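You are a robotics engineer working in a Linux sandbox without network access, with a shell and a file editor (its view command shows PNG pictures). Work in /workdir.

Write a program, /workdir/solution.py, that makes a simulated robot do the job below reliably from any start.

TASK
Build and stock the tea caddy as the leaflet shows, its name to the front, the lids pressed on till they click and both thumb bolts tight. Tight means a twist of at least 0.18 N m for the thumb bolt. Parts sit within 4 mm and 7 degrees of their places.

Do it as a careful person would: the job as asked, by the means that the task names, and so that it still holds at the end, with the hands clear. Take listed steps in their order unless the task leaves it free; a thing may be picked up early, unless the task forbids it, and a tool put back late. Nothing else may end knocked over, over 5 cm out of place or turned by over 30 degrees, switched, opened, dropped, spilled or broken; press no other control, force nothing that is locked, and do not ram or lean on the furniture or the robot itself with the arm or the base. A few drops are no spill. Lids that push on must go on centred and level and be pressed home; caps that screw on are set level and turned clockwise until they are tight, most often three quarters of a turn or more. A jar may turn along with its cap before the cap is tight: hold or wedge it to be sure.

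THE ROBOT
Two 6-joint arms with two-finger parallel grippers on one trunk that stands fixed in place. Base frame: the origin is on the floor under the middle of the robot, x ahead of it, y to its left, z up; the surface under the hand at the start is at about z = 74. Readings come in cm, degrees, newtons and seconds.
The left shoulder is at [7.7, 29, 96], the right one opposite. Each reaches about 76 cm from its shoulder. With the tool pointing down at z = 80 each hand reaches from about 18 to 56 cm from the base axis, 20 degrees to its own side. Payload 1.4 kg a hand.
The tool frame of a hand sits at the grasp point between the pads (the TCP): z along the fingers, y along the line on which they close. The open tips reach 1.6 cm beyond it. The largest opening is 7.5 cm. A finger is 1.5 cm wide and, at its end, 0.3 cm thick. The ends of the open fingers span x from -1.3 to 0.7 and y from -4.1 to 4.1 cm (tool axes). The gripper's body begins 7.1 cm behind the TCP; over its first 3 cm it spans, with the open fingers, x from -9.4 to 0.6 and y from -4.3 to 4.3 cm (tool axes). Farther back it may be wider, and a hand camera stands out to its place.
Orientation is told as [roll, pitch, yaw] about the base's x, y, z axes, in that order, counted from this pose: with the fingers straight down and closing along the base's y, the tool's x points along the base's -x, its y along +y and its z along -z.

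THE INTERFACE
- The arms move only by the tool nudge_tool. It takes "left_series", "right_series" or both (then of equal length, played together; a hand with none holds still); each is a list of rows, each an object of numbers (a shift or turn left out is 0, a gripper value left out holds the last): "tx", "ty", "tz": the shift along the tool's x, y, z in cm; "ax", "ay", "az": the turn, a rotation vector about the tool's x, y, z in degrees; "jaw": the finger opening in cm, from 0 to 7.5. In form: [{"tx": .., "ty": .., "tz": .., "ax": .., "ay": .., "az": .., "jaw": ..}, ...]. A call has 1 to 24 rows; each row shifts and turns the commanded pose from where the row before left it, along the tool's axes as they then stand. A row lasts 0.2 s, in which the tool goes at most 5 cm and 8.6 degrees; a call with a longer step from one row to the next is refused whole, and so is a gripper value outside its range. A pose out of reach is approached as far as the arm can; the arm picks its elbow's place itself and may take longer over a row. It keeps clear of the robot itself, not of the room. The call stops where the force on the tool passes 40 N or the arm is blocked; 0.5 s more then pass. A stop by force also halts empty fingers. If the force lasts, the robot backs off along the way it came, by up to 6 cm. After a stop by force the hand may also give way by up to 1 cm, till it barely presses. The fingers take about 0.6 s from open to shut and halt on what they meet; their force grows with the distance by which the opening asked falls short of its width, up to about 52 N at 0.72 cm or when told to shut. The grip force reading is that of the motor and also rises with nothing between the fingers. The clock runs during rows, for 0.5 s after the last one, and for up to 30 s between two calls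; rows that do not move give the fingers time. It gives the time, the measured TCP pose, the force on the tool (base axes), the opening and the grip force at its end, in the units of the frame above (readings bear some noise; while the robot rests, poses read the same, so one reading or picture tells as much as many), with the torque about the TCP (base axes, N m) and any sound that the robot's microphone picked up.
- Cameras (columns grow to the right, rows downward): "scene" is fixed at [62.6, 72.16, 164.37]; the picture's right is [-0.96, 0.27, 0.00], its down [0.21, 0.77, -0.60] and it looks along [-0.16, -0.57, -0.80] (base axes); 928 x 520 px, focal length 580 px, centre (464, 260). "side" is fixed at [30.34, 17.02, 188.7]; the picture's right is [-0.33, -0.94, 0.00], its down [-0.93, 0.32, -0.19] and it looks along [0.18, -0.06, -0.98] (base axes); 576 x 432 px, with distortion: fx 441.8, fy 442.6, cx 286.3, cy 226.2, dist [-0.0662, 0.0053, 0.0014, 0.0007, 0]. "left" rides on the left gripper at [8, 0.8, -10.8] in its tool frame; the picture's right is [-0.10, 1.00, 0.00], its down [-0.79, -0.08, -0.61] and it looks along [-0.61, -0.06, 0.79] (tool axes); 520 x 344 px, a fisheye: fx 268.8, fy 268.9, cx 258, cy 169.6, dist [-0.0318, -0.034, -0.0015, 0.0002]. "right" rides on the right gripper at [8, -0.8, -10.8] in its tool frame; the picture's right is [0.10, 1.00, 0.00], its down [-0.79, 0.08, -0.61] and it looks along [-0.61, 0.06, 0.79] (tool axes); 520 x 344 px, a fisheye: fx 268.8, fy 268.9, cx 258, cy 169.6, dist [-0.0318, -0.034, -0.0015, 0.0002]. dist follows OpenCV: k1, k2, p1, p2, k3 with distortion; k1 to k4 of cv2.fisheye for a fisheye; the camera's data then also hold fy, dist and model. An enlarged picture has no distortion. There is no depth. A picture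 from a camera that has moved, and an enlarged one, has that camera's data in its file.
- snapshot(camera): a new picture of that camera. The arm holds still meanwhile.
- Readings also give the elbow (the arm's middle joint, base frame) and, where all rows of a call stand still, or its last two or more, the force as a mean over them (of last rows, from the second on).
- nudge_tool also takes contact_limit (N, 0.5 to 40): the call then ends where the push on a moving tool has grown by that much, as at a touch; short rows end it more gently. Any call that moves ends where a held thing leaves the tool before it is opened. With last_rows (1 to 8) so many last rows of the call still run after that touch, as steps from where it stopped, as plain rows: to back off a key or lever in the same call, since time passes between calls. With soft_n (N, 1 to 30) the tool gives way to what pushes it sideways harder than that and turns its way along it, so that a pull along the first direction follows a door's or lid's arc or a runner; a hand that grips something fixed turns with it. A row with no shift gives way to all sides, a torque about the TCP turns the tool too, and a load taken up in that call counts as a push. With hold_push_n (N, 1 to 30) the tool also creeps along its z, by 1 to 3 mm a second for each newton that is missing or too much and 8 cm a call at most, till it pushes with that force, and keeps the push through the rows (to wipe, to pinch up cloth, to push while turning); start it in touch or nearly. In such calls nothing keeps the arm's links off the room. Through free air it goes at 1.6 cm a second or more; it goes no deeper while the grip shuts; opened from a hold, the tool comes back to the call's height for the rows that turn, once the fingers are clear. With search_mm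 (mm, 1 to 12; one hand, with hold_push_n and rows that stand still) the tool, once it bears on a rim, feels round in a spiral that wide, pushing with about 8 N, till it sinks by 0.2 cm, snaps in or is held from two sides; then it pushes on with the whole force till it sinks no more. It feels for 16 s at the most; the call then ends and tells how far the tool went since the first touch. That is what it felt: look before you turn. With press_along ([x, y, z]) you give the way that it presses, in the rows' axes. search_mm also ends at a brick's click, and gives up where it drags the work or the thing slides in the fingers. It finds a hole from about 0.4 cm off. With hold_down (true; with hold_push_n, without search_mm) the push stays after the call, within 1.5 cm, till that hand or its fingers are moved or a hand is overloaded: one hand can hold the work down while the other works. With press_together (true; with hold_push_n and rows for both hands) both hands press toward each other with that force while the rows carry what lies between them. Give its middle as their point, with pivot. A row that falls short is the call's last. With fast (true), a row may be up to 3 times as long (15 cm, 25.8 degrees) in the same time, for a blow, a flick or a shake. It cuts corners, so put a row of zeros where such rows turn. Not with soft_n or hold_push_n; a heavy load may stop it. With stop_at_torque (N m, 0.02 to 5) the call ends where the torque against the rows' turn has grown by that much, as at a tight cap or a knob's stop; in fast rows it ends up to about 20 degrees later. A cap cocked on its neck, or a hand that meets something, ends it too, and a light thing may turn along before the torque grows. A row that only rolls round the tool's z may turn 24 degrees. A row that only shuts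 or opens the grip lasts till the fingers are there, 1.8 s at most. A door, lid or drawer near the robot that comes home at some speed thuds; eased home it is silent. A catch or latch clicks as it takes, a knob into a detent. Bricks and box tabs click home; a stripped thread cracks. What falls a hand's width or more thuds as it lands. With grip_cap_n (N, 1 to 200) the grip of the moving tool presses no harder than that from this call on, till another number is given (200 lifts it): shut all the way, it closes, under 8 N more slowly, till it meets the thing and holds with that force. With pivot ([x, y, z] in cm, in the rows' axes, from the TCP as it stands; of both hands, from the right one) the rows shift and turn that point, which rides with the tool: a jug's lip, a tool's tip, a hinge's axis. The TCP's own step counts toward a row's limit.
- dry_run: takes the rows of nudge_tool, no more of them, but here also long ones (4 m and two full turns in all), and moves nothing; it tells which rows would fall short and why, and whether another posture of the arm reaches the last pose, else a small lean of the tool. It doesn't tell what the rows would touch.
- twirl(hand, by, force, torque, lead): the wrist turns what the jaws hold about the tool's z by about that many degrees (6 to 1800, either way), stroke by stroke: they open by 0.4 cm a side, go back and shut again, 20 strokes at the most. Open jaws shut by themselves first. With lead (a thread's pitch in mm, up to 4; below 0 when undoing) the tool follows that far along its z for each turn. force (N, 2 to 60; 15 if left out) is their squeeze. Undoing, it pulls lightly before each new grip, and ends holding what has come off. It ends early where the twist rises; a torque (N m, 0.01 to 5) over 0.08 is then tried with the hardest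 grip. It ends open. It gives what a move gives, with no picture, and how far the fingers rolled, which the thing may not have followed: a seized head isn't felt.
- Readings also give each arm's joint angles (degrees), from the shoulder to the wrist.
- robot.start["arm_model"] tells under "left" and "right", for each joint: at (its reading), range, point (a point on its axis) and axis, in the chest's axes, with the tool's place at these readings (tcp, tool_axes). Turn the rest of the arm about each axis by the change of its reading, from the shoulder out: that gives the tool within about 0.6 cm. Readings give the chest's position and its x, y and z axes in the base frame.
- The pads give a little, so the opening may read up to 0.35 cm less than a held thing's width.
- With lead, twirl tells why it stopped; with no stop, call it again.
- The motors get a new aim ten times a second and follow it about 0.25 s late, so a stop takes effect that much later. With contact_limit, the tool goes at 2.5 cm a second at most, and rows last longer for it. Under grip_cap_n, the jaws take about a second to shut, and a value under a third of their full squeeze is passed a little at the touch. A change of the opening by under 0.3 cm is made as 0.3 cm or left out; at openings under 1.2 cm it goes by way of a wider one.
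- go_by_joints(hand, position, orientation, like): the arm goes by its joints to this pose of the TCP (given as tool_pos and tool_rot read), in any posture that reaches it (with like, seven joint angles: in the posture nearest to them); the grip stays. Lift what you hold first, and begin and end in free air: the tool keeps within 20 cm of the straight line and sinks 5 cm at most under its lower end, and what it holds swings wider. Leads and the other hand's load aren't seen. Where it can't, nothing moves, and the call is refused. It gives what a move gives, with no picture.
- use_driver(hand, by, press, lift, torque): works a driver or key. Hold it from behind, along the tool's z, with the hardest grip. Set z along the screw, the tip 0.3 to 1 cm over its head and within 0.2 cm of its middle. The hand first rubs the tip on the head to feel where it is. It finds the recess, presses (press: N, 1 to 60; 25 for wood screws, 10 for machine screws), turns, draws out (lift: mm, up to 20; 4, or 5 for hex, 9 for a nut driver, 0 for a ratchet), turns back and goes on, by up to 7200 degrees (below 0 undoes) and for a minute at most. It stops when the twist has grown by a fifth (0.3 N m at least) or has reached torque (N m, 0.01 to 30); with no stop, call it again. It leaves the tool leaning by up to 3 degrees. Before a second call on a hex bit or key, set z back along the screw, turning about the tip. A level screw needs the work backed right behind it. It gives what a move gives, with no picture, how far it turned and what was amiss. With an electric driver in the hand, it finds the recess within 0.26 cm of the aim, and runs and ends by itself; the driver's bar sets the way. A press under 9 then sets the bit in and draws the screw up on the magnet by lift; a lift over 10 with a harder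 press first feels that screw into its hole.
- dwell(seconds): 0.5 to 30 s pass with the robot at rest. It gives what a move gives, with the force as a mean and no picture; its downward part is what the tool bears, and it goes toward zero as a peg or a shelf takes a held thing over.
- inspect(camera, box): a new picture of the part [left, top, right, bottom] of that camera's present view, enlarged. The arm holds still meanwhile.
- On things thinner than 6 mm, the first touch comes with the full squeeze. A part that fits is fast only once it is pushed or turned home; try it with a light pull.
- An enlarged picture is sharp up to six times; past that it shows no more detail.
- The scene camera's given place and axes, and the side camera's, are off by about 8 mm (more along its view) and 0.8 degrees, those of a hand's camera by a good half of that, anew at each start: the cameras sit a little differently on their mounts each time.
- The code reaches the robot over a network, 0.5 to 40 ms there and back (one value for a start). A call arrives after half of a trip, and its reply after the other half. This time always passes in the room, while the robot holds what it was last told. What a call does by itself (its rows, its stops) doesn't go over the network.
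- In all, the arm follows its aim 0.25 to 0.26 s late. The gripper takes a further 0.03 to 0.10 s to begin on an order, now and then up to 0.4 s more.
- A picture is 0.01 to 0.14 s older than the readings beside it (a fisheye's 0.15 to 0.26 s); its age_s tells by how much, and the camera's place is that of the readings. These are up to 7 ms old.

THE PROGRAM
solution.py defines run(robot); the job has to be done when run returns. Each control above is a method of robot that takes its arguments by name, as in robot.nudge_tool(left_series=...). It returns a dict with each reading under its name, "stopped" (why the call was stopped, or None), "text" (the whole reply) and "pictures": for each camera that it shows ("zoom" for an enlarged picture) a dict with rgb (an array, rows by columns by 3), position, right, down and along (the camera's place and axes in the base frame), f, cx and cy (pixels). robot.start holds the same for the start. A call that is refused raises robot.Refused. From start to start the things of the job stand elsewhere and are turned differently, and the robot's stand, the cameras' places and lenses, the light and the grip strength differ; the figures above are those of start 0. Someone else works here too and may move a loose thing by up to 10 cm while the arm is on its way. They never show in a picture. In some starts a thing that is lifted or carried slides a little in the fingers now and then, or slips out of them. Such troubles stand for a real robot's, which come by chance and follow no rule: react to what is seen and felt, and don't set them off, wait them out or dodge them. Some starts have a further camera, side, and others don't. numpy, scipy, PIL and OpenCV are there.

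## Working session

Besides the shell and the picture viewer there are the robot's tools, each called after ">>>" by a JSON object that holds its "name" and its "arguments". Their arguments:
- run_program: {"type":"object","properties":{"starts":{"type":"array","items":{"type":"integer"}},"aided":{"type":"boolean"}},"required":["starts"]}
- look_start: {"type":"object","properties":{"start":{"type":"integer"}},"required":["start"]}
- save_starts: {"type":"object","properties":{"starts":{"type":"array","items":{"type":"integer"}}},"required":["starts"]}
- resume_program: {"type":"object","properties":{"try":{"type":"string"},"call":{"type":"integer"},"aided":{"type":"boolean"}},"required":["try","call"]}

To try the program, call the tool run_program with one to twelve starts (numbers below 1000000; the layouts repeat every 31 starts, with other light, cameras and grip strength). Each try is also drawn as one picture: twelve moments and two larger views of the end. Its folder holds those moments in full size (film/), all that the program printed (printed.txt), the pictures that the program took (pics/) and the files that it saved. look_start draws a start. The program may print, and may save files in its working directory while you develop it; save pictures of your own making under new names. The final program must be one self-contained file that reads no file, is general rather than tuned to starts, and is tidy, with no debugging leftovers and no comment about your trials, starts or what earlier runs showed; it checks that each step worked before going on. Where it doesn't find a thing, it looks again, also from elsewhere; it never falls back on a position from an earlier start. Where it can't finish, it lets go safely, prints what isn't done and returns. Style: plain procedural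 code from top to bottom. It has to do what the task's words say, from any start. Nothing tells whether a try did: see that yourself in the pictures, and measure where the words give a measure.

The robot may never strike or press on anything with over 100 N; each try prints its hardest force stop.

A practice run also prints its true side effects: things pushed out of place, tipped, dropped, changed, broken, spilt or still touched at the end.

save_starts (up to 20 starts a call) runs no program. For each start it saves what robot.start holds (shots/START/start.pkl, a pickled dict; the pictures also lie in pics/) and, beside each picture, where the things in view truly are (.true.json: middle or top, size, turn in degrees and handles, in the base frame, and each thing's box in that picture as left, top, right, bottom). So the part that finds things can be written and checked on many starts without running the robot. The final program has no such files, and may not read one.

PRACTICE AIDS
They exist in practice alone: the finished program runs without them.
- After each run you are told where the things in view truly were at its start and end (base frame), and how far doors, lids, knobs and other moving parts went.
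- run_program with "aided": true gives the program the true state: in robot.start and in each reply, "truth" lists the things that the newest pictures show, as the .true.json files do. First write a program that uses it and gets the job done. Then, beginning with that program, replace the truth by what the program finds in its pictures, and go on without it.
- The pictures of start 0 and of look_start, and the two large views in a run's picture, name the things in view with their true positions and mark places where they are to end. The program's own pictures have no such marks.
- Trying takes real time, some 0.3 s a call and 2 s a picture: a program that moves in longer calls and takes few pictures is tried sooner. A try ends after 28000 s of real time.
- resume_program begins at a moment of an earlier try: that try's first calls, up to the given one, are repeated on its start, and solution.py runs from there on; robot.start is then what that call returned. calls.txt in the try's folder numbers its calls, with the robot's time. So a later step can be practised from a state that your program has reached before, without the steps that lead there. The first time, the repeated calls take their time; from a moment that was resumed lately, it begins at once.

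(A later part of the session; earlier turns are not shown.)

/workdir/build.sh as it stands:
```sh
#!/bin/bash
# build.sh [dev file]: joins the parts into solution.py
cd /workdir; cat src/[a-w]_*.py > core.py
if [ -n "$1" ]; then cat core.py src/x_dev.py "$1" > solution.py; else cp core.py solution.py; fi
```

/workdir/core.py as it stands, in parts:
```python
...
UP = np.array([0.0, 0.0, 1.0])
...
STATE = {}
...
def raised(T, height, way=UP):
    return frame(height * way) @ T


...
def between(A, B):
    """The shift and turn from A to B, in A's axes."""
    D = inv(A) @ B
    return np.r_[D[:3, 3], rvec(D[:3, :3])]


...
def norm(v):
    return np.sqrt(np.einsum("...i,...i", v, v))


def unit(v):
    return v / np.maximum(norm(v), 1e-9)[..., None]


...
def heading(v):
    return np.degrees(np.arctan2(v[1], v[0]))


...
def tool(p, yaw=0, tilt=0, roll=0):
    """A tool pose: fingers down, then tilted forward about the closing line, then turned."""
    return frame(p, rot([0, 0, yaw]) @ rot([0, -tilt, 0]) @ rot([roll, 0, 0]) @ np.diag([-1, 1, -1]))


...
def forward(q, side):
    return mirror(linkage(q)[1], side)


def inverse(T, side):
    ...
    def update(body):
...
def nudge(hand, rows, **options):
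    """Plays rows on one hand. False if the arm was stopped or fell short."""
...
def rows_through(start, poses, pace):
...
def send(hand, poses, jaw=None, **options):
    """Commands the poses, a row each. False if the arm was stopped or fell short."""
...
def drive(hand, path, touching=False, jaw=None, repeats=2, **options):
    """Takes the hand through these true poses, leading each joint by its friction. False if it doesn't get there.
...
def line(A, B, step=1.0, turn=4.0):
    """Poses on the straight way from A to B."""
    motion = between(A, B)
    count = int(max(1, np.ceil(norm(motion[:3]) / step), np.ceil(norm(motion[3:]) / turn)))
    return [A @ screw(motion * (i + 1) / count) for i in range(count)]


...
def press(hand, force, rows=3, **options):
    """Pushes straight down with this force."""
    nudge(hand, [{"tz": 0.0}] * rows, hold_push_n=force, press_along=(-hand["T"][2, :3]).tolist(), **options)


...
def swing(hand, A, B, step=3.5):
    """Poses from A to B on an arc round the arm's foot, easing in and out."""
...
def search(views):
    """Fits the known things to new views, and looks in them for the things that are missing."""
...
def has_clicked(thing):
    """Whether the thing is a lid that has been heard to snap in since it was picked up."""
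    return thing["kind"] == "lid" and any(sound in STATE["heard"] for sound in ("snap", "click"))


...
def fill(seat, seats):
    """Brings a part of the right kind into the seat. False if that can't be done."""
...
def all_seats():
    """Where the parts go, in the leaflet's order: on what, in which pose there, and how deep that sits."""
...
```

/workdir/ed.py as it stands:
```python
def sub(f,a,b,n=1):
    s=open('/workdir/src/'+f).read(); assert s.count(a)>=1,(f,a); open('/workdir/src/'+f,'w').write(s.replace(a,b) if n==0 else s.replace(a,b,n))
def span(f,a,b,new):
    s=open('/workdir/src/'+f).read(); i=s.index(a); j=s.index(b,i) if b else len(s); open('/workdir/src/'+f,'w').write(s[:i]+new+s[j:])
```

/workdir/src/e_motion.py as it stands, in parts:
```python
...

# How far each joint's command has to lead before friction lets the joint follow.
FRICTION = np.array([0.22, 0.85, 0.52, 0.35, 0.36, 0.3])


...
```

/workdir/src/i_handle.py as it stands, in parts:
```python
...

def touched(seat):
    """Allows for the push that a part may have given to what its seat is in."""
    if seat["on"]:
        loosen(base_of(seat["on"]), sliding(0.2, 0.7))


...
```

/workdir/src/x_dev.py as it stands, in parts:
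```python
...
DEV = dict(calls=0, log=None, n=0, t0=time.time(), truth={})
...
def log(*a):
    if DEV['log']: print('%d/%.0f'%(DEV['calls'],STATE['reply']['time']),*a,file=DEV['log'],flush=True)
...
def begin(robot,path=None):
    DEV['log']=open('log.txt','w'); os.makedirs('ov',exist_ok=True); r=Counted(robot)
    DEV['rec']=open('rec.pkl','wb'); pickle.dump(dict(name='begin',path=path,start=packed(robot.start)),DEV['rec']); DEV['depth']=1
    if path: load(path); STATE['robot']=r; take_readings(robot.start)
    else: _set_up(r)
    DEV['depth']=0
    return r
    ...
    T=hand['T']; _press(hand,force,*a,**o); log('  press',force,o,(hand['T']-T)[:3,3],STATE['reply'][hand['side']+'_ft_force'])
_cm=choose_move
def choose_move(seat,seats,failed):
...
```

View /workdir/tmp/a.png

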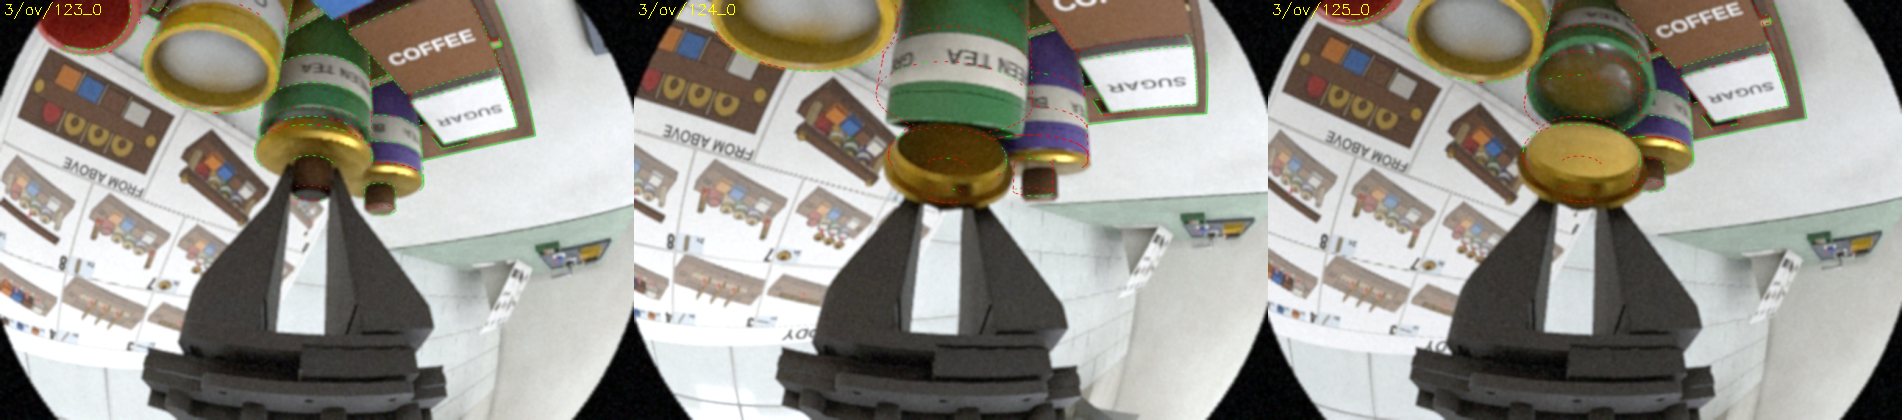

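```bash
cd /workdir; cat > e9.py <<'EOF'
STIFFNESS = np.radians([80, 80, 80, 10, 10, 10])
def give(hand):
    q, side = hand["on"]["q"], hand["side"]
    sink = np.array([(forward(q, side) - forward(q + 0.01 * a, side))[2, 3] for a in np.eye(6)])
    return np.degrees(sink) / STIFFNESS
def tilts():
    L=DEV['truth']; L=L.get('things',L) if isinstance(L,dict) else L
    return [(t['centre'],t['tilt']) for t in L if t['name'] in ('tea caddy','green tea tin')]
def click_home(hand):
    side=hand['side']; start=inverse(hand['aim'],side); lead=give(hand); q0=hand['on']['q']; q=start; T0=hand['T']; way=[hand['aim']]
    print('lead',lead,'q0',q0,'aim-q',start-q0)
    for k in range(14):
        if has_clicked(hand['holds']) or STATE['reply'][side+'_ft_force'][2]>32: break
        q=q+3*lead+.7*(q0-hand['on']['q']); way.append(forward(q,side))
        ok=send(hand,[way[-1]]*2); r=STATE['reply']
        print(k,ok,'cmd',q-start,'dq',hand['on']['q']-q0,'dp',(hand['T']-T0)[:3,3],'F',r[side+'_ft_force'],'M',r[side+'_ft_torque'],r['stopped'],STATE['heard'],tilts(),flush=True)
        if not ok: break
    if ok: send(hand,way[::-1])
    r=STATE['reply']; print('back dq',hand['on']['q']-q0,'dp',(hand['T']-T0)[:3,3],'F',r[side+'_ft_force'],r['stopped'],tilts())
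    if not has_clicked(hand['holds']): raise SystemError('no click')
    return True
def run(robot):
    begin(robot,'/workdir/runs/034_start3/state_12.pkl'); seats=all_seats()
    for k in (13,14): print(k,seats[k]['kind'],fill(seats[k],seats),flush=True)
EOF
./build.sh e9.py
```

```text
(no output)
```

>>> {"name": "resume_program", "arguments": {"try": "034_start3", "call": 560, "aided": true}}

```text
start 3: the program crashed; ended at 885 s after 46 calls; force stops 0; side effects: caddy lid is still touched; picture: runs/035_start3/film.png
truly, at the start (base frame, cm): tea caddy middle [49.5, -0.4, 76.0], turned 84.0 degrees; long divider middle [36.0, 0.3, 75.8], turned -89.0 degrees; short divider middle [53.6, -21.6, 75.8], turned -85.0 degrees; short divider middle [53.9, -25.8, 75.8], turned -85.0 degrees; short divider middle [54.3, -30.0, 75.8], turned -85.0 degrees; sugar carton middle [28.1, -25.5, 76.3], turned -110.0 degrees; coffee carton middle [41.6, -28.7, 76.3], turned 94.0 degrees; creamer carton middle [52.9, -52.2, 76.3], turned -55.0 degrees; cocoa carton middle [33.5, -46.6, 76.3], turned -161.0 degrees; black tea tin middle [47.7, 23.6, 77.7], turned 14.0 degrees; green tea tin middle [61.9, 37.6, 77.7], turned -10.0 degrees; camomile tin middle [46.0, 37.9, 77.7], turned -90.0 degrees; spoon beaker middle [28.5, 36.3, 77.7], turned -89.0 degrees; handle post middle [52.1, -36.8, 79.2], turned -98.0 degrees; handle post middle [51.3, -42.3, 79.2], turned -98.0 degrees; handle bar middle [26.4, -2.5, 75.0], turned -89.0 degrees
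truly, at the end (base frame, cm): tea caddy middle [49.8, -0.5, 76.0], turned -96.0 degrees; long divider middle [49.8, -0.5, 76.6], turned -96.0 degrees; short divider middle [50.4, 5.3, 76.6], turned -96.0 degrees; short divider middle [49.8, -0.5, 76.6], turned -96.0 degrees; short divider middle [49.3, -6.3, 76.6], turned -96.0 degrees; sugar carton middle [48.0, 8.5, 77.5], turned -6.0 degrees; coffee carton middle [47.2, 2.8, 77.5], turned 173.0 degrees; creamer carton middle [46.7, -3.0, 77.5], turned 84.0 degrees; cocoa carton middle [46.0, -8.9, 77.5], turned -7.0 degrees; black tea tin middle [53.8, 7.8, 78.9], turned 4.0 degrees; green tea tin middle [53.2, 2.1, 78.9], turned -76.0 degrees; camomile tin middle [52.5, -3.8, 78.9], turned -171.0 degrees; spoon beaker middle [51.8, -9.6, 78.9], turned -127.0 degrees; handle post middle [52.1, -36.8, 79.2], turned -98.0 degrees; handle post middle [51.3, -42.3, 79.2], turned -98.0 degrees; handle bar middle [26.4, -2.5, 75.0], turned -89.0 degrees
2.1, 78.9], 0)]
2 True cmd [ 0.02  3.48  1.86  5.96  0.31 -0.04] dq [ 0.04  0.05  0.55 -0.4   0.04  0.01] dp [-0.12 -0.05 -0.31] F [-0.8, -0.2, 9.7] M [0.06, 0.08, -0.01] None  [([49.8, -0.5, 76.0], 0), ([53.2, 2.1, 78.9], 0)]
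3 True cmd [-0.01  4.63  2.23  8.1   0.4  -0.05] dq [ 0.15  0.19  0.45 -0.15  0.14  0.08] dp [-0.23 -0.02 -0.42] F [-0.9, 0.4, 11.8] M [0.05, 0.03, 0.03] None  [([49.8, -0.5, 76.0], 0), ([53.2, 2.1, 78.9], 0)]
4 True cmd [-0.11  5.67  2.67 10.06  0.42 -0.1 ] dq [0.02 0.18 0.61 0.01 0.06 0.04] dp [-0.29 -0.18 -0.54] F [-1.8, -0.8, 14.8] M [0.04, -0.02, 0.07] None  [([49.8, -0.5, 76.0], 0), ([53.2, 2.1, 78.9], 0)]
5 False cmd [-0.13  6.72  3.   11.91  0.49 -0.13] dq [-0.04  0.14 -0.21  0.07 -0.06  0.05] dp [ 0.05  0.02 -0.02] F [-1.7, -1.1, 5.3] M [0.02, 0.04, 0.0] stopped in row 2 (right hand): the arm was blocked; the commanded pose is now the measured one  [([49.8, -0.5, 76.0], 0), ([53.2, 2.1, 78.9], 0)]
back dq [-0.04  0.14 -0.21  0.07 -0.06  0.05] dp [ 0.05  0.02 -0.02] F [-1.7, -1.1, 5.3] stopped in row 2 (right hand): the arm was blocked; the commanded pose is now the measured one [([49.8, -0.5, 76.0], 0), ([53.2, 2.1, 78.9], 0)]
Traceback (most recent call last):
  File "solution.py", line 2407, in run
    for k in (13,14): print(k,seats[k]['kind'],fill(seats[k],seats),flush=True)
                                               ~~~~^^^^^^^^^^^^^^^^
  File "solution.py", line 2377, in fill
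    ok=_fill(seat,seats); mark([s is seat for s in seats].index(True)); return ok
  File "solution.py", line 2006, in fill
    reached = carry_out(move)
  File "solution.py", line 1981, in carry_out
    if seat and place(thing["on"], seat):
                ~~~~~^^^^^^^^^^^^^^^^^^^
  File "solution.py", line 1865, in place
    return seat is not None and insert(hand, seat, early) and let_go(hand, seat)
                                ~~~~~~^^^^^^^^^^^^^^^^^^^
  File "solution.py", line 1835, in insert
    if click_home(hand) if thing["kind"] == "lid" and sunk else off_seat(thing, seat)[1] < early + 0.35:
       ~~~~~~~~~~^^^^^^
  File "solution.py", line 2403, in click_home
    if not has_clicked(hand['holds']): raise SystemError('no click')
                                       ^^^^^^^^^^^^^^^^^^^^^^^^^^^^^
SystemError: no click
```

```bash
cd /workdir; head -5 runs/035_start3/printed.txt | cut -c1-220; cat > e9.py <<'EOF'
STIFFNESS = np.radians([80, 80, 80, 10, 10, 10])
def give(hand):
    q, side = hand["on"]["q"], hand["side"]
    sink = np.array([(forward(q, side) - forward(q + 0.01 * a, side))[2, 3] for a in np.eye(6)])
    return np.degrees(sink) / STIFFNESS
def tilts():
    L=DEV['truth']; L=L.get('things',L) if isinstance(L,dict) else L
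    return [t['tilt'] for t in L if t['name'] in ('tea caddy','green tea tin')]
def click_home(hand):
    side=hand['side']; start=inverse(hand['aim'],side); lead=give(hand); q0=hand['on']['q']; T0=hand['T']; way=[hand['aim']]
    F0=3
    def show(k,ok):
        r=STATE['reply']; print(k,ok,'dq',hand['on']['q']-q0,'dp',(hand['T']-T0)[:3,3],'F',r[side+'_ft_force'],r['stopped'],STATE['heard'],tilts(),[l for l in r['text'].split('\n') if 'push' in l or 'reach' in l],flush=True)
    for F in range(7,32,4):
        if has_clicked(hand['holds']): break
        way.append(forward(start+(F-F0)*lead,side))
        ok=nudge(hand,rows_through(way[-2],[way[-1]]*3,1),hold_push_n=F,press_along=(-way[-2][2,:3]).tolist())
        show(F,ok)
        if not ok: break
    if ok:
        ok=nudge(hand,rows_through(way[-1],way[-2::-1],1)); show('back',ok)
    press(hand,1,8); show('relax',ok)
    if not has_clicked(hand['holds']): raise SystemError('no click')
    return True
def run(robot):
    begin(robot,'/workdir/runs/034_start3/state_12.pkl'); seats=all_seats()
    for k in (13,14): print(k,seats[k]['kind'],fill(seats[k],seats),flush=True)
EOF
./build.sh e9.py
```

```text
lead [ 0.    0.39  0.25  0.62  0.04 -0.  ] q0 [33.56 48.14 70.08 25.22 85.49 -6.05] aim-q [-0.02  1.08  1.11 -1.07  0.05  0.06]
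0 True cmd [ 0.    1.18  0.76  1.85  0.12 -0.  ] dq [-0.01  0.11  0.03 -0.05  0.01 -0.01] dp [-0.01 -0.02 -0.12] F [-0.6, 0.1, 4.7] M [0.03, 0.07, 0.01] None  [([49.8, -0.5, 76.0], 0), ([53.2, 2.1, 78.9], 0)]
1 True cmd [0.01 2.28 1.49 3.74 0.23 0.01] dq [-0.02 -0.03  0.55 -0.53  0.05  0.07] dp [-0.04 -0.06 -0.21] F [0.8, 0.6, 10.1] M [-0.02, 0.13, 0.01] None  [([49.8, -0.5, 76.0], 0), ([53.2, 2.1, 78.9], 0)]
2 True cmd [ 0.02  3.48  1.86  5.96  0.31 -0.04] dq [ 0.04  0.05  0.55 -0.4   0.04  0.01] dp [-0.12 -0.05 -0.31] F [-0.8, -0.2, 9.7] M [0.06, 0.08, -0.01] None  [([49.8, -0.5, 76.0], 0), ([53.2, 2.1, 78.9], 0)]
3 True cmd [-0.01  4.63  2.23  8.1   0.4  -0.05] dq [ 0.15  0.19  0.45 -0.15  0.14  0.08] dp [-0.23 -0.02 -0.42] F [-0.9, 0.4, 11.8] M [0.05, 0.03, 0.03] None  [([49.8, -0.5, 76.0], 0), ([53.2, 2.1, 78.9], 0)]
```

>>> {"name": "resume_program", "arguments": {"try": "034_start3", "call": 560, "aided": true}}

```text
start 3: the program ran to its end; ended at 952 s after 81 calls; force stops 0; side effects: none; picture: runs/036_start3/film.png
truly, at the start (base frame, cm): tea caddy middle [49.5, -0.4, 76.0], turned 84.0 degrees; long divider middle [36.0, 0.3, 75.8], turned -89.0 degrees; short divider middle [53.6, -21.6, 75.8], turned -85.0 degrees; short divider middle [53.9, -25.8, 75.8], turned -85.0 degrees; short divider middle [54.3, -30.0, 75.8], turned -85.0 degrees; sugar carton middle [28.1, -25.5, 76.3], turned -110.0 degrees; coffee carton middle [41.6, -28.7, 76.3], turned 94.0 degrees; creamer carton middle [52.9, -52.2, 76.3], turned -55.0 degrees; cocoa carton middle [33.5, -46.6, 76.3], turned -161.0 degrees; black tea tin middle [47.7, 23.6, 77.7], turned 14.0 degrees; green tea tin middle [61.9, 37.6, 77.7], turned -10.0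 degrees; camomile tin middle [46.0, 37.9, 77.7], turned -90.0 degrees; spoon beaker middle [28.5, 36.3, 77.7], turned -89.0 degrees; handle post middle [52.1, -36.8, 79.2], turned -98.0 degrees; handle post middle [51.3, -42.3, 79.2], turned -98.0 degrees; handle bar middle [26.4, -2.5, 75.0], turned -89.0 degrees
truly, at the end (base frame, cm): tea caddy middle [49.9, -0.5, 76.0], turned -96.0 degrees; long divider middle [49.8, -0.5, 76.6], turned -96.0 degrees; short divider middle [50.5, 5.3, 76.6], turned -96.0 degrees; short divider middle [49.8, -0.5, 76.6], turned -96.0 degrees; short divider middle [49.3, -6.2, 76.6], turned -96.0 degrees; sugar carton middle [48.0, 8.5, 77.5], turned -6.0 degrees; coffee carton middle [47.2, 2.8, 77.5], turned 173.0 degrees; creamer carton middle [46.7, -3.0, 77.5], turned 84.0 degrees; cocoa carton middle [46.0, -8.8, 77.5], turned -7.0 degrees; black tea tin middle [53.8, 7.8, 78.9], turned 4.0 degrees; green tea tin middle [53.2, 2.0, 78.9], turned -76.0 degrees; camomile tin middle [52.5, -3.5, 78.9], turned -175.0 degrees; spoon beaker middle [51.8, -9.6, 78.9], turned -127.0 degrees; handle post middle [52.1, -36.8, 79.2], turned -98.0 degrees; handle post middle [51.3, -42.3, 79.2], turned -98.0 degrees; handle bar middle [26.4, -2.5, 75.0], turned -89.0 degrees
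7 True dq [-0.04  0.15  0.03  0.03 -0.1  -0.05] dp [-0.04 -0.04 -0.17] F [-0.9, -1.2, 8.9] None  [0, 0] []
11 True dq [0.07 0.27 0.03 0.09 0.08 0.02] dp [-0.11 -0.03 -0.3 ] F [-1.5, -1.1, 13.3] None  [0, 0] []
15 True dq [ 0.07  0.29  0.29 -0.07 -0.07 -0.07] dp [-0.19 -0.04 -0.44] F [-1.0, -0.2, 16.5] None  [0, 0] []
19 True dq [-0.02  0.44  0.22  0.36 -0.11 -0.09] dp [-0.28 -0.19 -0.61] F [-3.3, -1.1, 20.2] None  [0, 0] []
23 False dq [ 0.02  0.03  0.35 -0.37 -0.09  0.02] dp [-0.06  0.02 -0.17] F [-0.4, 0.2, 4.6] stopped in row 3 (right hand): the arm was blocked; the commanded pose is now the measured one heard: snap [0, 0] []
relax False dq [ 0.03 -0.05  0.3  -0.24 -0.08  0.02] dp [-0.07  0.02 -0.09] F [0.7, 0.6, 1.8] None heard: snap [0, 0] []
13 lid True
7 True dq [ 0.03  0.08 -0.17  0.39 -0.03 -0.12] dp [-0.07 -0.01 -0.05] F [-6.8, -4.4, 13.4] None  [0, 0] []
11 True dq [-0.14  0.33 -0.55  1.01 -0.52 -0.31] dp [-0.11 -0.07 -0.17] F [-5.2, -3.0, 15.1] None  [0, 0] []
15 True dq [-0.02  0.57 -0.76  1.67 -0.51 -0.34] dp [-0.32 -0.07 -0.4 ] F [-5.1, -2.5, 19.4] None heard: snap [0, 0] []
back True dq [-0.22  0.57 -1.52  1.92 -0.58 -0.36] dp [ 0.04 -0.04 -0.  ] F [-5.8, -2.6, 6.9] None heard: snap [0, 0] []
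relax True dq [-0.19  0.48 -1.59  2.08 -0.63 -0.41] dp [ 0.02 -0.01  0.09] F [-3.0, -1.6, 3.2] None heard: snap [0, 0] []
14 lid True
```

```bash
cd /workdir; grep -v "^ \|Trace" runs/036_start3/printed.txt | cut -c1-260
```

```text
7 True dq [-0.04  0.15  0.03  0.03 -0.1  -0.05] dp [-0.04 -0.04 -0.17] F [-0.9, -1.2, 8.9] None  [0, 0] []
11 True dq [0.07 0.27 0.03 0.09 0.08 0.02] dp [-0.11 -0.03 -0.3 ] F [-1.5, -1.1, 13.3] None  [0, 0] []
15 True dq [ 0.07  0.29  0.29 -0.07 -0.07 -0.07] dp [-0.19 -0.04 -0.44] F [-1.0, -0.2, 16.5] None  [0, 0] []
19 True dq [-0.02  0.44  0.22  0.36 -0.11 -0.09] dp [-0.28 -0.19 -0.61] F [-3.3, -1.1, 20.2] None  [0, 0] []
23 False dq [ 0.02  0.03  0.35 -0.37 -0.09  0.02] dp [-0.06  0.02 -0.17] F [-0.4, 0.2, 4.6] stopped in row 3 (right hand): the arm was blocked; the commanded pose is now the measured one heard: snap [0, 0] []
relax False dq [ 0.03 -0.05  0.3  -0.24 -0.08  0.02] dp [-0.07  0.02 -0.09] F [0.7, 0.6, 1.8] None heard: snap [0, 0] []
13 lid True
7 True dq [ 0.03  0.08 -0.17  0.39 -0.03 -0.12] dp [-0.07 -0.01 -0.05] F [-6.8, -4.4, 13.4] None  [0, 0] []
11 True dq [-0.14  0.33 -0.55  1.01 -0.52 -0.31] dp [-0.11 -0.07 -0.17] F [-5.2, -3.0, 15.1] None  [0, 0] []
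15 True dq [-0.02  0.57 -0.76  1.67 -0.51 -0.34] dp [-0.32 -0.07 -0.4 ] F [-5.1, -2.5, 19.4] None heard: snap [0, 0] []
back True dq [-0.22  0.57 -1.52  1.92 -0.58 -0.36] dp [ 0.04 -0.04 -0.  ] F [-5.8, -2.6, 6.9] None heard: snap [0, 0] []
relax True dq [-0.19  0.48 -1.59  2.08 -0.63 -0.41] dp [ 0.02 -0.01  0.09] F [-3.0, -1.6, 3.2] None heard: snap [0, 0] []
14 lid True
```

```bash
cd /workdir; cat > e10.py <<'EOF'
K = np.radians([80, 80, 80, 10, 10, 10])
def lead(q,side,f):
    J=np.array([(forward(q + 0.01 * a, side)-forward(q, side))[:3, 3] for a in np.eye(6)])
    return np.degrees(J@f)/K
def run(robot):
    begin(robot); hand=STATE['hands']['left']; side='left'
    for p,tilt,ratio,hold in (((60,53),40,0,0),((60,53),40,.3,0),((60,53),40,.6,0),((60,53),40,.3,1),((60,53),40,.6,1),((46,54),10,0,0),((46,54),10,0,1)):
        out=unit(np.array([p[0]-6,p[1]-30,0.])); G=tool((*p,90),heading(out),tilt)
        drive(hand,swing(hand,hand['T'],raised(G,4)),jaw=0); drive(hand,line(hand['T'],raised(G,-9)))
        press(hand,4,24); press(hand,4,24); press(hand,4,5,search_mm=1); hand['aim']=hand['on']['read']
        q0=hand['on']['q'].copy(); L=lead(q0,side,ratio*out-UP); print('case',p,tilt,ratio,hold,'q0',q0,'z',hand['T'][2,3],'lead',L); cmd=hand['aim']; last=''
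        for F in np.arange(6,36,1.5):
            new=forward(q0+F*L,side); o=dict(hold_push_n=min(30,F+1),press_along=(-cmd[2,:3]).tolist()) if hold else {}
            ok=nudge(hand,rows_through(cmd,[new]*2,1),**o); cmd=new; r=STATE['reply']
            if not ok: print('  last',last,'\n  then',F,r['stopped']); break
            e=between(hand['on']['read'],new); last=f"F {F} eq {q0+F*L-hand['on']['q']} pos {norm(e[:3]):.1f} rot {norm(e[3:]):.1f} {r['left_ft_force']} dq {hand['on']['q']-q0}"
        else: print('  end',last); nudge(hand,rows_through(cmd,line(cmd,forward(q0,side),3),1))
        hand.update(aim=hand['on']['read'],adrift=True); drive(hand,line(hand['T'],raised(hand['T'],10)))
EOF
./build.sh e10.py
```

```text
(no output)
```

>>> {"name": "run_program", "arguments": {"starts": [3], "aided": true}}

```text
start 3: the program ran to its end; ended at 334 s after 128 calls; force stops 0; side effects: none; picture: runs/037_start3/film.png
truly, at the start (base frame, cm): tea caddy middle [49.5, -0.4, 76.0], turned 84.0 degrees; long divider middle [36.0, 0.3, 75.8], turned -89.0 degrees; short divider middle [53.6, -21.6, 75.8], turned -85.0 degrees; short divider middle [53.9, -25.8, 75.8], turned -85.0 degrees; short divider middle [54.3, -30.0, 75.8], turned -85.0 degrees; sugar carton middle [28.1, -25.5, 76.3], turned -110.0 degrees; coffee carton middle [41.6, -28.7, 76.3], turned 94.0 degrees; creamer carton middle [52.9, -52.2, 76.3], turned -55.0 degrees; cocoa carton middle [33.5, -46.6, 76.3], turned -161.0 degrees; black tea tin middle [47.7, 23.6, 77.7], turned 14.0 degrees; green tea tin middle [61.9, 37.6, 77.7], turned -10.0 degrees; camomile tin middle [46.0, 37.9, 77.7], turned -90.0 degrees; spoon beaker middle [28.5, 36.3, 77.7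], turned -89.0 degrees; handle post middle [52.1, -36.8, 79.2], turned -98.0 degrees; handle post middle [51.3, -42.3, 79.2], turned -98.0 degrees; handle bar middle [26.4, -2.5, 75.0], turned -89.0 degrees
truly, at the end (base frame, cm): tea caddy middle [49.5, -0.4, 76.0], turned 84.0 degrees; long divider middle [36.0, 0.3, 75.8], turned -89.0 degrees; short divider middle [53.6, -21.6, 75.8], turned -85.0 degrees; short divider middle [53.9, -25.8, 75.8], turned -85.0 degrees; short divider middle [54.3, -30.0, 75.8], turned -85.0 degrees; sugar carton middle [28.1, -25.5, 76.3], turned -110.0 degrees; coffee carton middle [41.6, -28.7, 76.3], turned 94.0 degrees; creamer carton middle [52.9, -52.2, 76.3], turned -55.0 degrees; cocoa carton middle [33.5, -46.6, 76.3], turned -161.0 degrees; black tea tin middle [47.7, 23.6, 77.7], turned 14.0 degrees; green tea tin middle [61.9, 37.6, 77.7], turned -10.0 degrees; camomile tin middle [46.0, 37.9, 77.7], turned -90.0 degrees; spoon beaker middle [28.5, 36.3, 77.7], turned -89.0 degrees; handle post middle [52.1, -36.8, 79.2], turned -98.0 degrees; handle post middle [51.3, -42.3, 79.2], turned -98.0 degrees; handle bar middle [26.4, -2.5, 75.0], turned -89.0 degrees
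-0.07  0.08  0.5  -0.28  0.02  0.02] 
  then 9.0 stopped in row 2 (left hand): the arm was blocked (hand on something outside); the commanded pose is now the measured one
case (60, 53) 40 0.3 0 q0 [-23.79  57.12  84.22  -8.01  87.81  -1.02] z 75.27000000000001 lead [ 0.    0.36  0.17  0.49  0.03 -0.01]
  last F 9.0 eq [ 0.03  3.25  0.86  5.    0.11 -0.44] pos 6.0 rot 9.1 [-1.8, -1.9, 13.1] dq [-0.02 -0.    0.69 -0.59  0.12  0.39] 
  then 10.5 stopped in row 2 (left hand): the arm was blocked (hand on something outside); the commanded pose is now the measured one
case (60, 53) 40 0.6 0 q0 [-23.33  58.42  78.46   0.52  89.54  -0.39] z 75.37999999999997 lead [ 0.    0.32  0.1   0.04  0.   -0.  ]
  last F 30.0 eq [0.   8.92 1.06 3.6  0.08 0.02] pos 11.4 rot 13.6 [-15.5, -6.4, 30.9] dq [ 0.02  0.59  1.84 -2.53  0.04 -0.06] 
  then 31.5 stopped in row 2 (left hand): the arm was blocked (hand on something outside); the commanded pose is now the measured one
case (60, 53) 40 0.3 1 q0 [-23.57  56.77  85.84 -10.42  89.39   0.62] z 75.25 lead [ 0.    0.36  0.17  0.52  0.01 -0.  ]
  last F 6.0 eq [0.19 2.2  0.15 4.13 0.31 0.58] pos 4.0 rot 6.5 [-1.5, -0.9, 10.1] dq [-0.19 -0.04  0.88 -1.03 -0.26 -0.6 ] 
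  then 7.5 stopped in row 2 (left hand): the arm was blocked (hand on something outside); the commanded pose is now the measured one
case (60, 53) 40 0.6 1 q0 [-23.08  58.54  78.05   1.    89.91  -0.21] z 75.39 lead [-0.    0.32  0.1   0.03  0.   -0.  ]
  last F 28.5 eq [ 0.05  8.49  1.23  2.94  0.08 -0.04] pos 10.8 rot 12.7 [-14.6, -6.3, 31.1] dq [-0.05  0.56  1.53 -2.08 -0.07  0.04] 
  then 30.0 stopped in row 2 (left hand): the arm was blocked (hand on something outside); the commanded pose is now the measured one
case (46, 54) 10 0 0 q0 [-30.94  55.91  72.95  41.14  89.79  -0.63] z 75.67 lead [ 0.    0.32  0.16 -0.01  0.   -0.  ]
  last F 28.5 eq [-0.11  7.91  4.48 -0.63 -0.02 -0.11] pos 9.4 rot 11.8 [-1.7, -0.3, 31.1] dq [0.11 1.19 0.15 0.36 0.03 0.1 ] 
  then 30.0 stopped in row 2 (left hand): the arm was blocked (hand on something outside); the commanded pose is now the measured one
case (46, 54) 10 0 1 q0 [-30.99  55.61  73.48  40.6   89.64   0.2 ] z 75.69 lead [ 0.    0.32  0.16 -0.    0.01 -0.  ]
  last F 31.5 eq [ 0.07  9.24  4.2   0.38  0.11 -0.08] pos 10.5 rot 13.8 [-0.4, 0.7, 30.9] dq [-0.07  0.81  0.93 -0.44  0.1   0.03] 
  then 33.0 stopped in row 1 (left hand): the arm was blocked (hand on something outside); the commanded pose is now the measured one
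```

```bash
cd /workdir; cut -c1-220 runs/037_start3/printed.txt
```

```text
case (60, 53) 40 0 0 q0 [-22.84  57.23  82.95  -5.58  89.92  -0.38] z 75.30999999999999 lead [ 0.    0.4   0.25  0.8  -0.    0.  ]
  last F 7.5 eq [ 0.07  2.96  1.34  6.31 -0.02 -0.01] pos 6.6 rot 10.6 [-1.8, -0.9, 13.8] dq [-0.07  0.08  0.5  -0.28  0.02  0.02] 
  then 9.0 stopped in row 2 (left hand): the arm was blocked (hand on something outside); the commanded pose is now the measured one
case (60, 53) 40 0.3 0 q0 [-23.79  57.12  84.22  -8.01  87.81  -1.02] z 75.27000000000001 lead [ 0.    0.36  0.17  0.49  0.03 -0.01]
  last F 9.0 eq [ 0.03  3.25  0.86  5.    0.11 -0.44] pos 6.0 rot 9.1 [-1.8, -1.9, 13.1] dq [-0.02 -0.    0.69 -0.59  0.12  0.39] 
  then 10.5 stopped in row 2 (left hand): the arm was blocked (hand on something outside); the commanded pose is now the measured one
case (60, 53) 40 0.6 0 q0 [-23.33  58.42  78.46   0.52  89.54  -0.39] z 75.37999999999997 lead [ 0.    0.32  0.1   0.04  0.   -0.  ]
  last F 30.0 eq [0.   8.92 1.06 3.6  0.08 0.02] pos 11.4 rot 13.6 [-15.5, -6.4, 30.9] dq [ 0.02  0.59  1.84 -2.53  0.04 -0.06] 
  then 31.5 stopped in row 2 (left hand): the arm was blocked (hand on something outside); the commanded pose is now the measured one
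case (60, 53) 40 0.3 1 q0 [-23.57  56.77  85.84 -10.42  89.39   0.62] z 75.25 lead [ 0.    0.36  0.17  0.52  0.01 -0.  ]
  last F 6.0 eq [0.19 2.2  0.15 4.13 0.31 0.58] pos 4.0 rot 6.5 [-1.5, -0.9, 10.1] dq [-0.19 -0.04  0.88 -1.03 -0.26 -0.6 ] 
  then 7.5 stopped in row 2 (left hand): the arm was blocked (hand on something outside); the commanded pose is now the measured one
case (60, 53) 40 0.6 1 q0 [-23.08  58.54  78.05   1.    89.91  -0.21] z 75.39 lead [-0.    0.32  0.1   0.03  0.   -0.  ]
  last F 28.5 eq [ 0.05  8.49  1.23  2.94  0.08 -0.04] pos 10.8 rot 12.7 [-14.6, -6.3, 31.1] dq [-0.05  0.56  1.53 -2.08 -0.07  0.04] 
  then 30.0 stopped in row 2 (left hand): the arm was blocked (hand on something outside); the commanded pose is now the measured one
case (46, 54) 10 0 0 q0 [-30.94  55.91  72.95  41.14  89.79  -0.63] z 75.67 lead [ 0.    0.32  0.16 -0.01  0.   -0.  ]
  last F 28.5 eq [-0.11  7.91  4.48 -0.63 -0.02 -0.11] pos 9.4 rot 11.8 [-1.7, -0.3, 31.1] dq [0.11 1.19 0.15 0.36 0.03 0.1 ] 
  then 30.0 stopped in row 2 (left hand): the arm was blocked (hand on something outside); the commanded pose is now the measured one
case (46, 54) 10 0 1 q0 [-30.99  55.61  73.48  40.6   89.64   0.2 ] z 75.69 lead [ 0.    0.32  0.16 -0.    0.01 -0.  ]
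  last F 31.5 eq [ 0.07  9.24  4.2   0.38  0.11 -0.08] pos 10.5 rot 13.8 [-0.4, 0.7, 30.9] dq [-0.07  0.81  0.93 -0.44  0.1   0.03] 
  then 33.0 stopped in row 1 (left hand): the arm was blocked (hand on something outside); the commanded pose is now the measured one
```

```bash
cd /workdir; cat > tmp/p.py <<'EOF'
from ed import *
f='i_handle.py'
span(f,'def click_home(hand):','def touched(seat):','''def click_home(hand):
    """Presses a lid harder and harder till it is heard to snap in, and takes the push off again.

    A tilted hand that is just told to go down pushes outward too, and tips the tin. So each joint is led by as much
    as it gives way under an upright push; the wrist by no more than the robot allows before it takes it for blocked.
    """
    lid, side = hand["holds"], hand["side"]
    if hand["adrift"]:
        press(hand, 1, 8)
    for most in np.repeat([[15, 9], [15, 7.5]], 3, axis=1):
        q = hand["on"]["q"]
        give = np.degrees([(forward(q, side) - forward(q + 0.01 * a, side))[2, 3] for a in np.eye(6)]) / STIFFNESS
        for force in range(9, 34, 3):
            if has_clicked(lid) or not send(hand, [forward(q + np.clip(force * give, -most, most), side)] * 3):
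                break
        send(hand, [forward(q, side)] * 2)
        if has_clicked(lid):
            return True
    return False


''')
sub('e_motion.py','''# How far each joint's command has to lead before friction lets the joint follow.
FRICTION = np.array([0.22, 0.85, 0.52, 0.35, 0.36, 0.3])
''','''# How far each joint's command has to lead before friction lets the joint follow, and its torque (N m) per degree.
FRICTION = np.array([0.22, 0.85, 0.52, 0.35, 0.36, 0.3])
STIFFNESS = np.radians([80, 80, 80, 10, 10, 10])
''')
sub('x_dev.py','_cm=choose_move','''_ch,_send=click_home,send
def send(hand,poses,*a,**o):
    ok=_send(hand,poses,*a,**o)
    if 'T0' in DEV: log('  lean',ok,'e',inverse(poses[-1],hand['side'])-hand['on']['q'],'dp',(hand['T']-DEV['T0'])[:3,3],STATE['reply'][hand['side']+'_ft_force'])
    return ok
def click_home(hand):
    DEV['T0']=hand['T']
    try: return _ch(hand)
    finally: del DEV['T0']
_cm=choose_move''')
EOF
PYTHONPATH=. python3 tmp/p.py
cat > e9.py <<'EOF'
def run(robot):
    begin(robot,'/workdir/runs/034_start3/state_12.pkl'); seats=all_seats()
    for k in (13,14): print(k,seats[k]['kind'],fill(seats[k],seats),flush=True)
EOF
./build.sh e9.py
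```

```text
(no output)
```

>>> {"name": "resume_program", "arguments": {"try": "034_start3", "call": 560, "aided": true}}

```text
start 3: the program ran to its end; ended at 933 s after 83 calls; force stops 0; side effects: none; picture: runs/038_start3/film.png
truly, at the start (base frame, cm): tea caddy middle [49.5, -0.4, 76.0], turned 84.0 degrees; long divider middle [36.0, 0.3, 75.8], turned -89.0 degrees; short divider middle [53.6, -21.6, 75.8], turned -85.0 degrees; short divider middle [53.9, -25.8, 75.8], turned -85.0 degrees; short divider middle [54.3, -30.0, 75.8], turned -85.0 degrees; sugar carton middle [28.1, -25.5, 76.3], turned -110.0 degrees; coffee carton middle [41.6, -28.7, 76.3], turned 94.0 degrees; creamer carton middle [52.9, -52.2, 76.3], turned -55.0 degrees; cocoa carton middle [33.5, -46.6, 76.3], turned -161.0 degrees; black tea tin middle [47.7, 23.6, 77.7], turned 14.0 degrees; green tea tin middle [61.9, 37.6, 77.7], turned -10.0 degrees; camomile tin middle [46.0, 37.9, 77.7], turned -90.0 degrees; spoon beaker middle [28.5, 36.3, 77.7], turned -89.0 degrees; handle post middle [52.1, -36.8, 79.2], turned -98.0 degrees; handle post middle [51.3, -42.3, 79.2], turned -98.0 degrees; handle bar middle [26.4, -2.5, 75.0], turned -89.0 degrees
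truly, at the end (base frame, cm): tea caddy middle [49.9, -0.5, 76.0], turned -96.0 degrees; long divider middle [49.8, -0.5, 76.6], turned -96.0 degrees; short divider middle [50.4, 5.3, 76.6], turned -96.0 degrees; short divider middle [49.8, -0.5, 76.6], turned -96.0 degrees; short divider middle [49.3, -6.3, 76.6], turned -97.0 degrees; sugar carton middle [48.0, 8.5, 77.5], turned -6.0 degrees; coffee carton middle [47.2, 2.8, 77.5], turned 173.0 degrees; creamer carton middle [46.7, -3.0, 77.5], turned 84.0 degrees; cocoa carton middle [46.0, -8.9, 77.5], turned -7.0 degrees; black tea tin middle [53.8, 7.8, 78.9], turned 4.0 degrees; green tea tin middle [53.2, 2.1, 78.9], turned -78.0 degrees; camomile tin middle [52.5, -3.9, 78.9], turned -171.0 degrees; spoon beaker middle [51.8, -9.6, 78.9], turned -127.0 degrees; handle post middle [52.1, -36.8, 79.2], turned -98.0 degrees; handle post middle [51.3, -42.3, 79.2], turned -98.0 degrees; handle bar middle [26.4, -2.5, 75.0], turned -89.0 degrees
13 lid True
14 lid True
```

```bash
cd /workdir; grep -A1 "lean\|press\|TEXT\|PLAN" runs/038_start3/log.txt | cut -c1-190
```

```text
560/828 PLAN lid 1.2 right [60. 35. -0.] [ 0.   -0.    2.41] direct 1s
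561/834   drive l 23  True dq [-50.11 -65.6   56.17  20.71 -32.98 -76.61] eq [ 1.37  0.09  0.47 -1.01  1.52  1.64] e [ 0.09 -0.06 -0.28] F [-1.  0. -2.] o 7.5
--
604/882   lean True e [-0.09  3.31  2.3   5.02  0.44  0.04] dp [-0.18 -0.   -0.24] [0.3, 1.0, 8.7]
605/883   lean True e [-0.07  4.49  2.89  6.67  0.48 -0.02] dp [-0.27 -0.11 -0.35] [-1.0, -0.4, 12.3]
606/884   lean True e [-0.01  5.64  3.51  8.3   0.66 -0.03] dp [-0.35 -0.22 -0.48] [-1.7, -1.2, 13.6]
607/886   lean True e [0.06 6.74 4.18 8.54 0.83 0.03] dp [-0.31 -0.27 -0.58] [-1.0, -0.3, 16.6]
608/886   TEXT nudge_tool heard: snap
608/887   lean True e [-0.06  7.83  4.57  8.78  0.86 -0.07] dp [-0.45 -0.24 -0.82] [-0.8, -1.3, 20.0]
609/888   lean True e [ 0.07  0.35 -0.81  0.65  0.14 -0.12] dp [-0.06 -0.05 -0.04] [-0.9, -0.9, 1.5]
611/891   drive r 4  True dq [-0.02 -1.69 -4.15  5.85 -0.01 -0.02] eq [-0.    0.07  0.01 -0.28 -0.12  0.01] e [ 0.06  0.09 -0.03] F [ 0. -0. -1.] o 2.36
--
612/891 PLAN lid 1.3 right [75. 40.  0.] [-0.    0.    2.42] direct 0s
613/896   drive l 19  True dq [-15.22  -3.48  -3.75   3.68  25.48  47.51] eq [-0.1   0.72  0.44 -0.44  0.05 -0.3 ] e [ 0.06  0.18 -0.4 ] F [ 0. -1. -0.] o 7.5
--
636/926   lean True e [ 0.02  3.24  2.19  6.01 -0.1  -0.03] dp [-0.16 -0.1  -0.17] [-0.7, -0.5, 7.0]
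637/927   lean True e [ 0.01  4.27  2.9   7.85 -0.13 -0.05] dp [-0.29 -0.17 -0.32] [-1.6, -0.4, 10.2]
638/928   lean True e [-0.04  5.31  3.54  8.54 -0.21 -0.1 ] dp [-0.32 -0.14 -0.41] [-1.3, -0.9, 13.3]
639/928   TEXT nudge_tool heard: snap
639/929   lean True e [-0.06  6.36  3.88  9.   -0.27 -0.12] dp [-0.39 -0.16 -0.61] [-1.5, -1.0, 18.6]
640/930   lean True e [-0.06  0.2  -0.39  0.29 -0.11 -0.12] dp [-0.07 -0.02  0.  ] [-0.6, -1.0, -0.2]
642/933   drive r 4  True dq [-0.02 -2.67 -3.16  5.85 -0.01 -0.02] eq [ 0.05  0.16 -0.06 -0.22  0.04  0.03] e [ 0.08  0.06 -0.05] F [ 0.  0. -1.] o 2.44
```

```bash
cd /workdir; cat > summ.py <<'EOF'
import sys,re
for run in sys.argv[1:]:
    print('==',run); seg=[]; last=0
    for l in open(f'runs/{run}/log.txt'):
        seg.append(l)
        if ' MARK ' in l:
            n=int(l.split('/')[0]); name=l.split()[2]
            plans=[' '.join(x.split()[2:]).split(' [')[0].replace(' divider','').replace('left','L').replace('right','R')+('' if 'direct' in x else '*') for x in seg if ' PLAN ' in x]
            looks=[float(re.search(r' (\d\.\d\d) ',x).group(1)) for x in seg if 'look#' in x]
            odd=[('S' if 'search_mm' in x else '') + ('B' if 'blocked' in x else '')+('F' if 'TEXT' in x and 'force' in x else '')+('T' if 'thud' in x else '')+('D' if 'left the' in x or 'slipped' in x else '')+('f' if ' find ' in x else '')+('w' if re.search(r'drive . 46 T',x) else '') for x in seg]
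            print(f"{name}:{n-last}c {','.join(plans)} min{min(looks,default=1):.2f} {''.join(odd)}",end=' | '); seg=[]; last=n
    print()
EOF
python3 summ.py 034_start0 034_start10 034_start11 034_start3; grep -h TEXT runs/034_start{0,10,11}/log.txt | grep -v "snap\|torque" | cut -c1-220
```

```text
== 034_start0
survey:16c  min1.00  | name:6c  min1.00  | 0:39c long 1.4 L min0.57 w | 1:75c short 4.0 R*,short 1.2 L min0.63 fww | 2:47c short 2.0 R min0.63 w | 3:29c short 1.6 R min0.68 w | 4:68c sugar 3.1 R*,sugar 3.8 R*,sugar 0.5 L min0.45 ff | 5:29c coffee 1.5 L min0.60  | 6:137c creamer inf 0s*,creamer inf 0s*,creamer inf 1s*,creamer inf 1s*,creamer inf 1s*,creamer inf 2s*,creamer inf 2s*,creamer 6.4 R,creamer 5.9 R,creamer 5.4 R,creamer 4.9 R,creamer 4.7 R,creamer 4.1 R min0.58 ff | 7:32c cocoa 1.5 L min0.41  | 8:24c black tea 0.8 L min0.76  | 9:25c green tea 1.9 L min0.55  | 10:40c camomile 1.4 L min0.58 S | 11:35c beaker 1.3 L min0.66  | 12:33c lid 0.8 L min0.62  | 13:45c lid 0.9 L min0.56  | 14:32c lid 1.4 L min0.48  | 15:48c post 2.0 R*,post 0.9 L min0.63 S | 16:63c post 1.3 R min0.63 S | 17:44c bar 1.8 L min0.55 f | 18:86c bolt 4.4 R*,bolt 1.7 L min0.62  | 19:30c bolt 1.4 R min0.76 f | 20:111c  min0.62  | 21:113c  min0.68  | 
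== 034_start10
survey:16c  min1.00  | name:6c  min1.00  | 0:48c long 1.1 L min0.51 w | 1:36c short 1.8 L min0.78 w | 2:84c short 4.5 R*,short 1.8 L min0.05 ffSffffw | 3:31c short 2.7 L min0.71 w | 4:25c sugar 0.4 L min0.72  | 5:32c coffee 1.4 L min0.61  | 6:45c creamer 2.0 L min0.56  | 7:44c cocoa 1.3 L min0.51 S | 8:51c black tea 1.8 L min0.80 ffffffSF | 9:37c green tea 1.1 L min0.71  | 10:33c camomile 1.0 L min0.72  | 11:39c beaker 1.0 L min0.50 S | 12:34c lid 0.6 L min0.66 ff | 13:38c lid 0.7 L min0.55 S | 14:31c lid 0.7 L min0.47  | 15:54c post 2.3 R*,post 0.7 L min0.65  | 16:29c post 1.6 R min0.64  | 17:43c bar 1.4 L min0.50 f | 18:94c bolt 3.9 R*,bolt 1.3 L min0.45 fffffff | 19:51c bolt 1.5 R min0.74 S | 20:104c  min0.73  | 21:109c  min0.62  | 
== 034_start11
survey:16c  min1.00  | name:6c  min1.00  | 0:54c long 1.0 L min0.61 w | 1:40c short 1.6 R min0.64 fw | 2:42c short 1.1 R min0.66 w | 3:31c short 0.9 R min0.70 fffw | 4:25c sugar 1.5 L min0.55  | 5:27c coffee 1.3 R min0.79  | 6:32c creamer 0.9 R min0.54  | 7:47c cocoa 1.3 L min0.50  | 8:29c black tea 1.1 L min0.76  | 9:26c green tea 0.8 L min0.68  | 10:29c camomile 1.2 L min0.79  | 11:43c beaker 1.2 L,beaker 1.5 L min0.61 D | 12:34c lid 0.8 L min0.60 S | 13:33c lid 1.1 L min0.56  | 14:41c lid 1.4 L min0.47 S | 15:36c post 2.1 R min0.59 S | 16:33c post 0.7 R min0.68 S | 17:45c bar 1.3 L min0.52  | 18:33c bolt 1.9 R min0.72  | 19:28c bolt 1.2 R min0.72  | 20:91c  min0.76  | 21:99c  min0.71  | 
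== 034_start3
survey:17c  min1.00 f | name:41c  min0.75  | 0:46c long 1.2 R min0.62 w | 1:29c short 1.4 R min0.55 w | 2:47c short 1.0 R min0.51 w | 3:30c short 1.0 R min0.73 w | 4:37c sugar 1.6 L min0.67 f | 5:26c coffee 1.1 R min0.49 f | 6:38c creamer 1.0 R min0.50  | 7:27c cocoa 0.8 R min0.42  | 8:33c black tea 0.8 L,black tea 0.9 L min0.72 f | 9:27c green tea 1.2 L min0.78  | 10:41c camomile 1.4 L min0.61  | 11:81c beaker 2.1 R,beaker 1.0 R min0.57  | 12:40c lid 1.0 L min0.58  | 13:433c lid 1.2 R min0.15 BSSSSBSSSSSSSS | 
327/544   TEXT nudge_tool the right forearm leant on something, up to 6 N
559/980   TEXT nudge_tool the left tool went since the first touch: [0.05, -0.03, -0.07]
754/1267   TEXT nudge_tool the left tool went since the first touch: [0.06, 0.01, -0.99] | stopped in row 3 (left hand): it sank and bears again, or is held from two sides; the commanded pose is now the measured one
789/1317   TEXT nudge_tool the right tool went since the first touch: [0.02, 0.0, -0.07]
142/212   TEXT nudge_tool the right tool went since the first touch: [0.03, 0.03, -0.2]
359/519   TEXT nudge_tool the left tool went since the first touch: [0.03, 0.06, 0.1]
411/595   TEXT nudge_tool the left tool went since the first touch: [-0.13, -0.03, -0.2]
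416/617   TEXT nudge_tool stopped in row 1 (left hand): the force on the tool passed its limit at 40 N (the readings are from after the stop); the commanded pose is now the measured one
520/752   TEXT nudge_tool the left tool went since the first touch: [0.02, 0.0, -2.57] | stopped in row 3 (left hand): it sank and bears again, or is held from two sides; the commanded pose is now the measured one
588/838   TEXT nudge_tool the left tool went since the first touch: [-0.02, 0.0, -0.03]
417/595   TEXT nudge_tool stopped in row 5 (left hand): the held thing left the tool; the commanded pose is now the measured one
471/667   TEXT nudge_tool the left tool went since the first touch: [-0.02, 0.0, -0.01]
543/784   TEXT nudge_tool the left tool went since the first touch: [-0.02, -0.04, -0.05]
584/856   TEXT nudge_tool the right tool went since the first touch: [0.11, 0.37, -1.14] | stopped in row 3 (right hand): it sank and bears again, or is held from two sides; the commanded pose is now the measured one
617/910   TEXT nudge_tool the right tool went since the first touch: [-0.01, -0.03, -0.98] | stopped in row 3 (right hand): it sank and bears again, or is held from two sides; the commanded pose is now the measured one
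```

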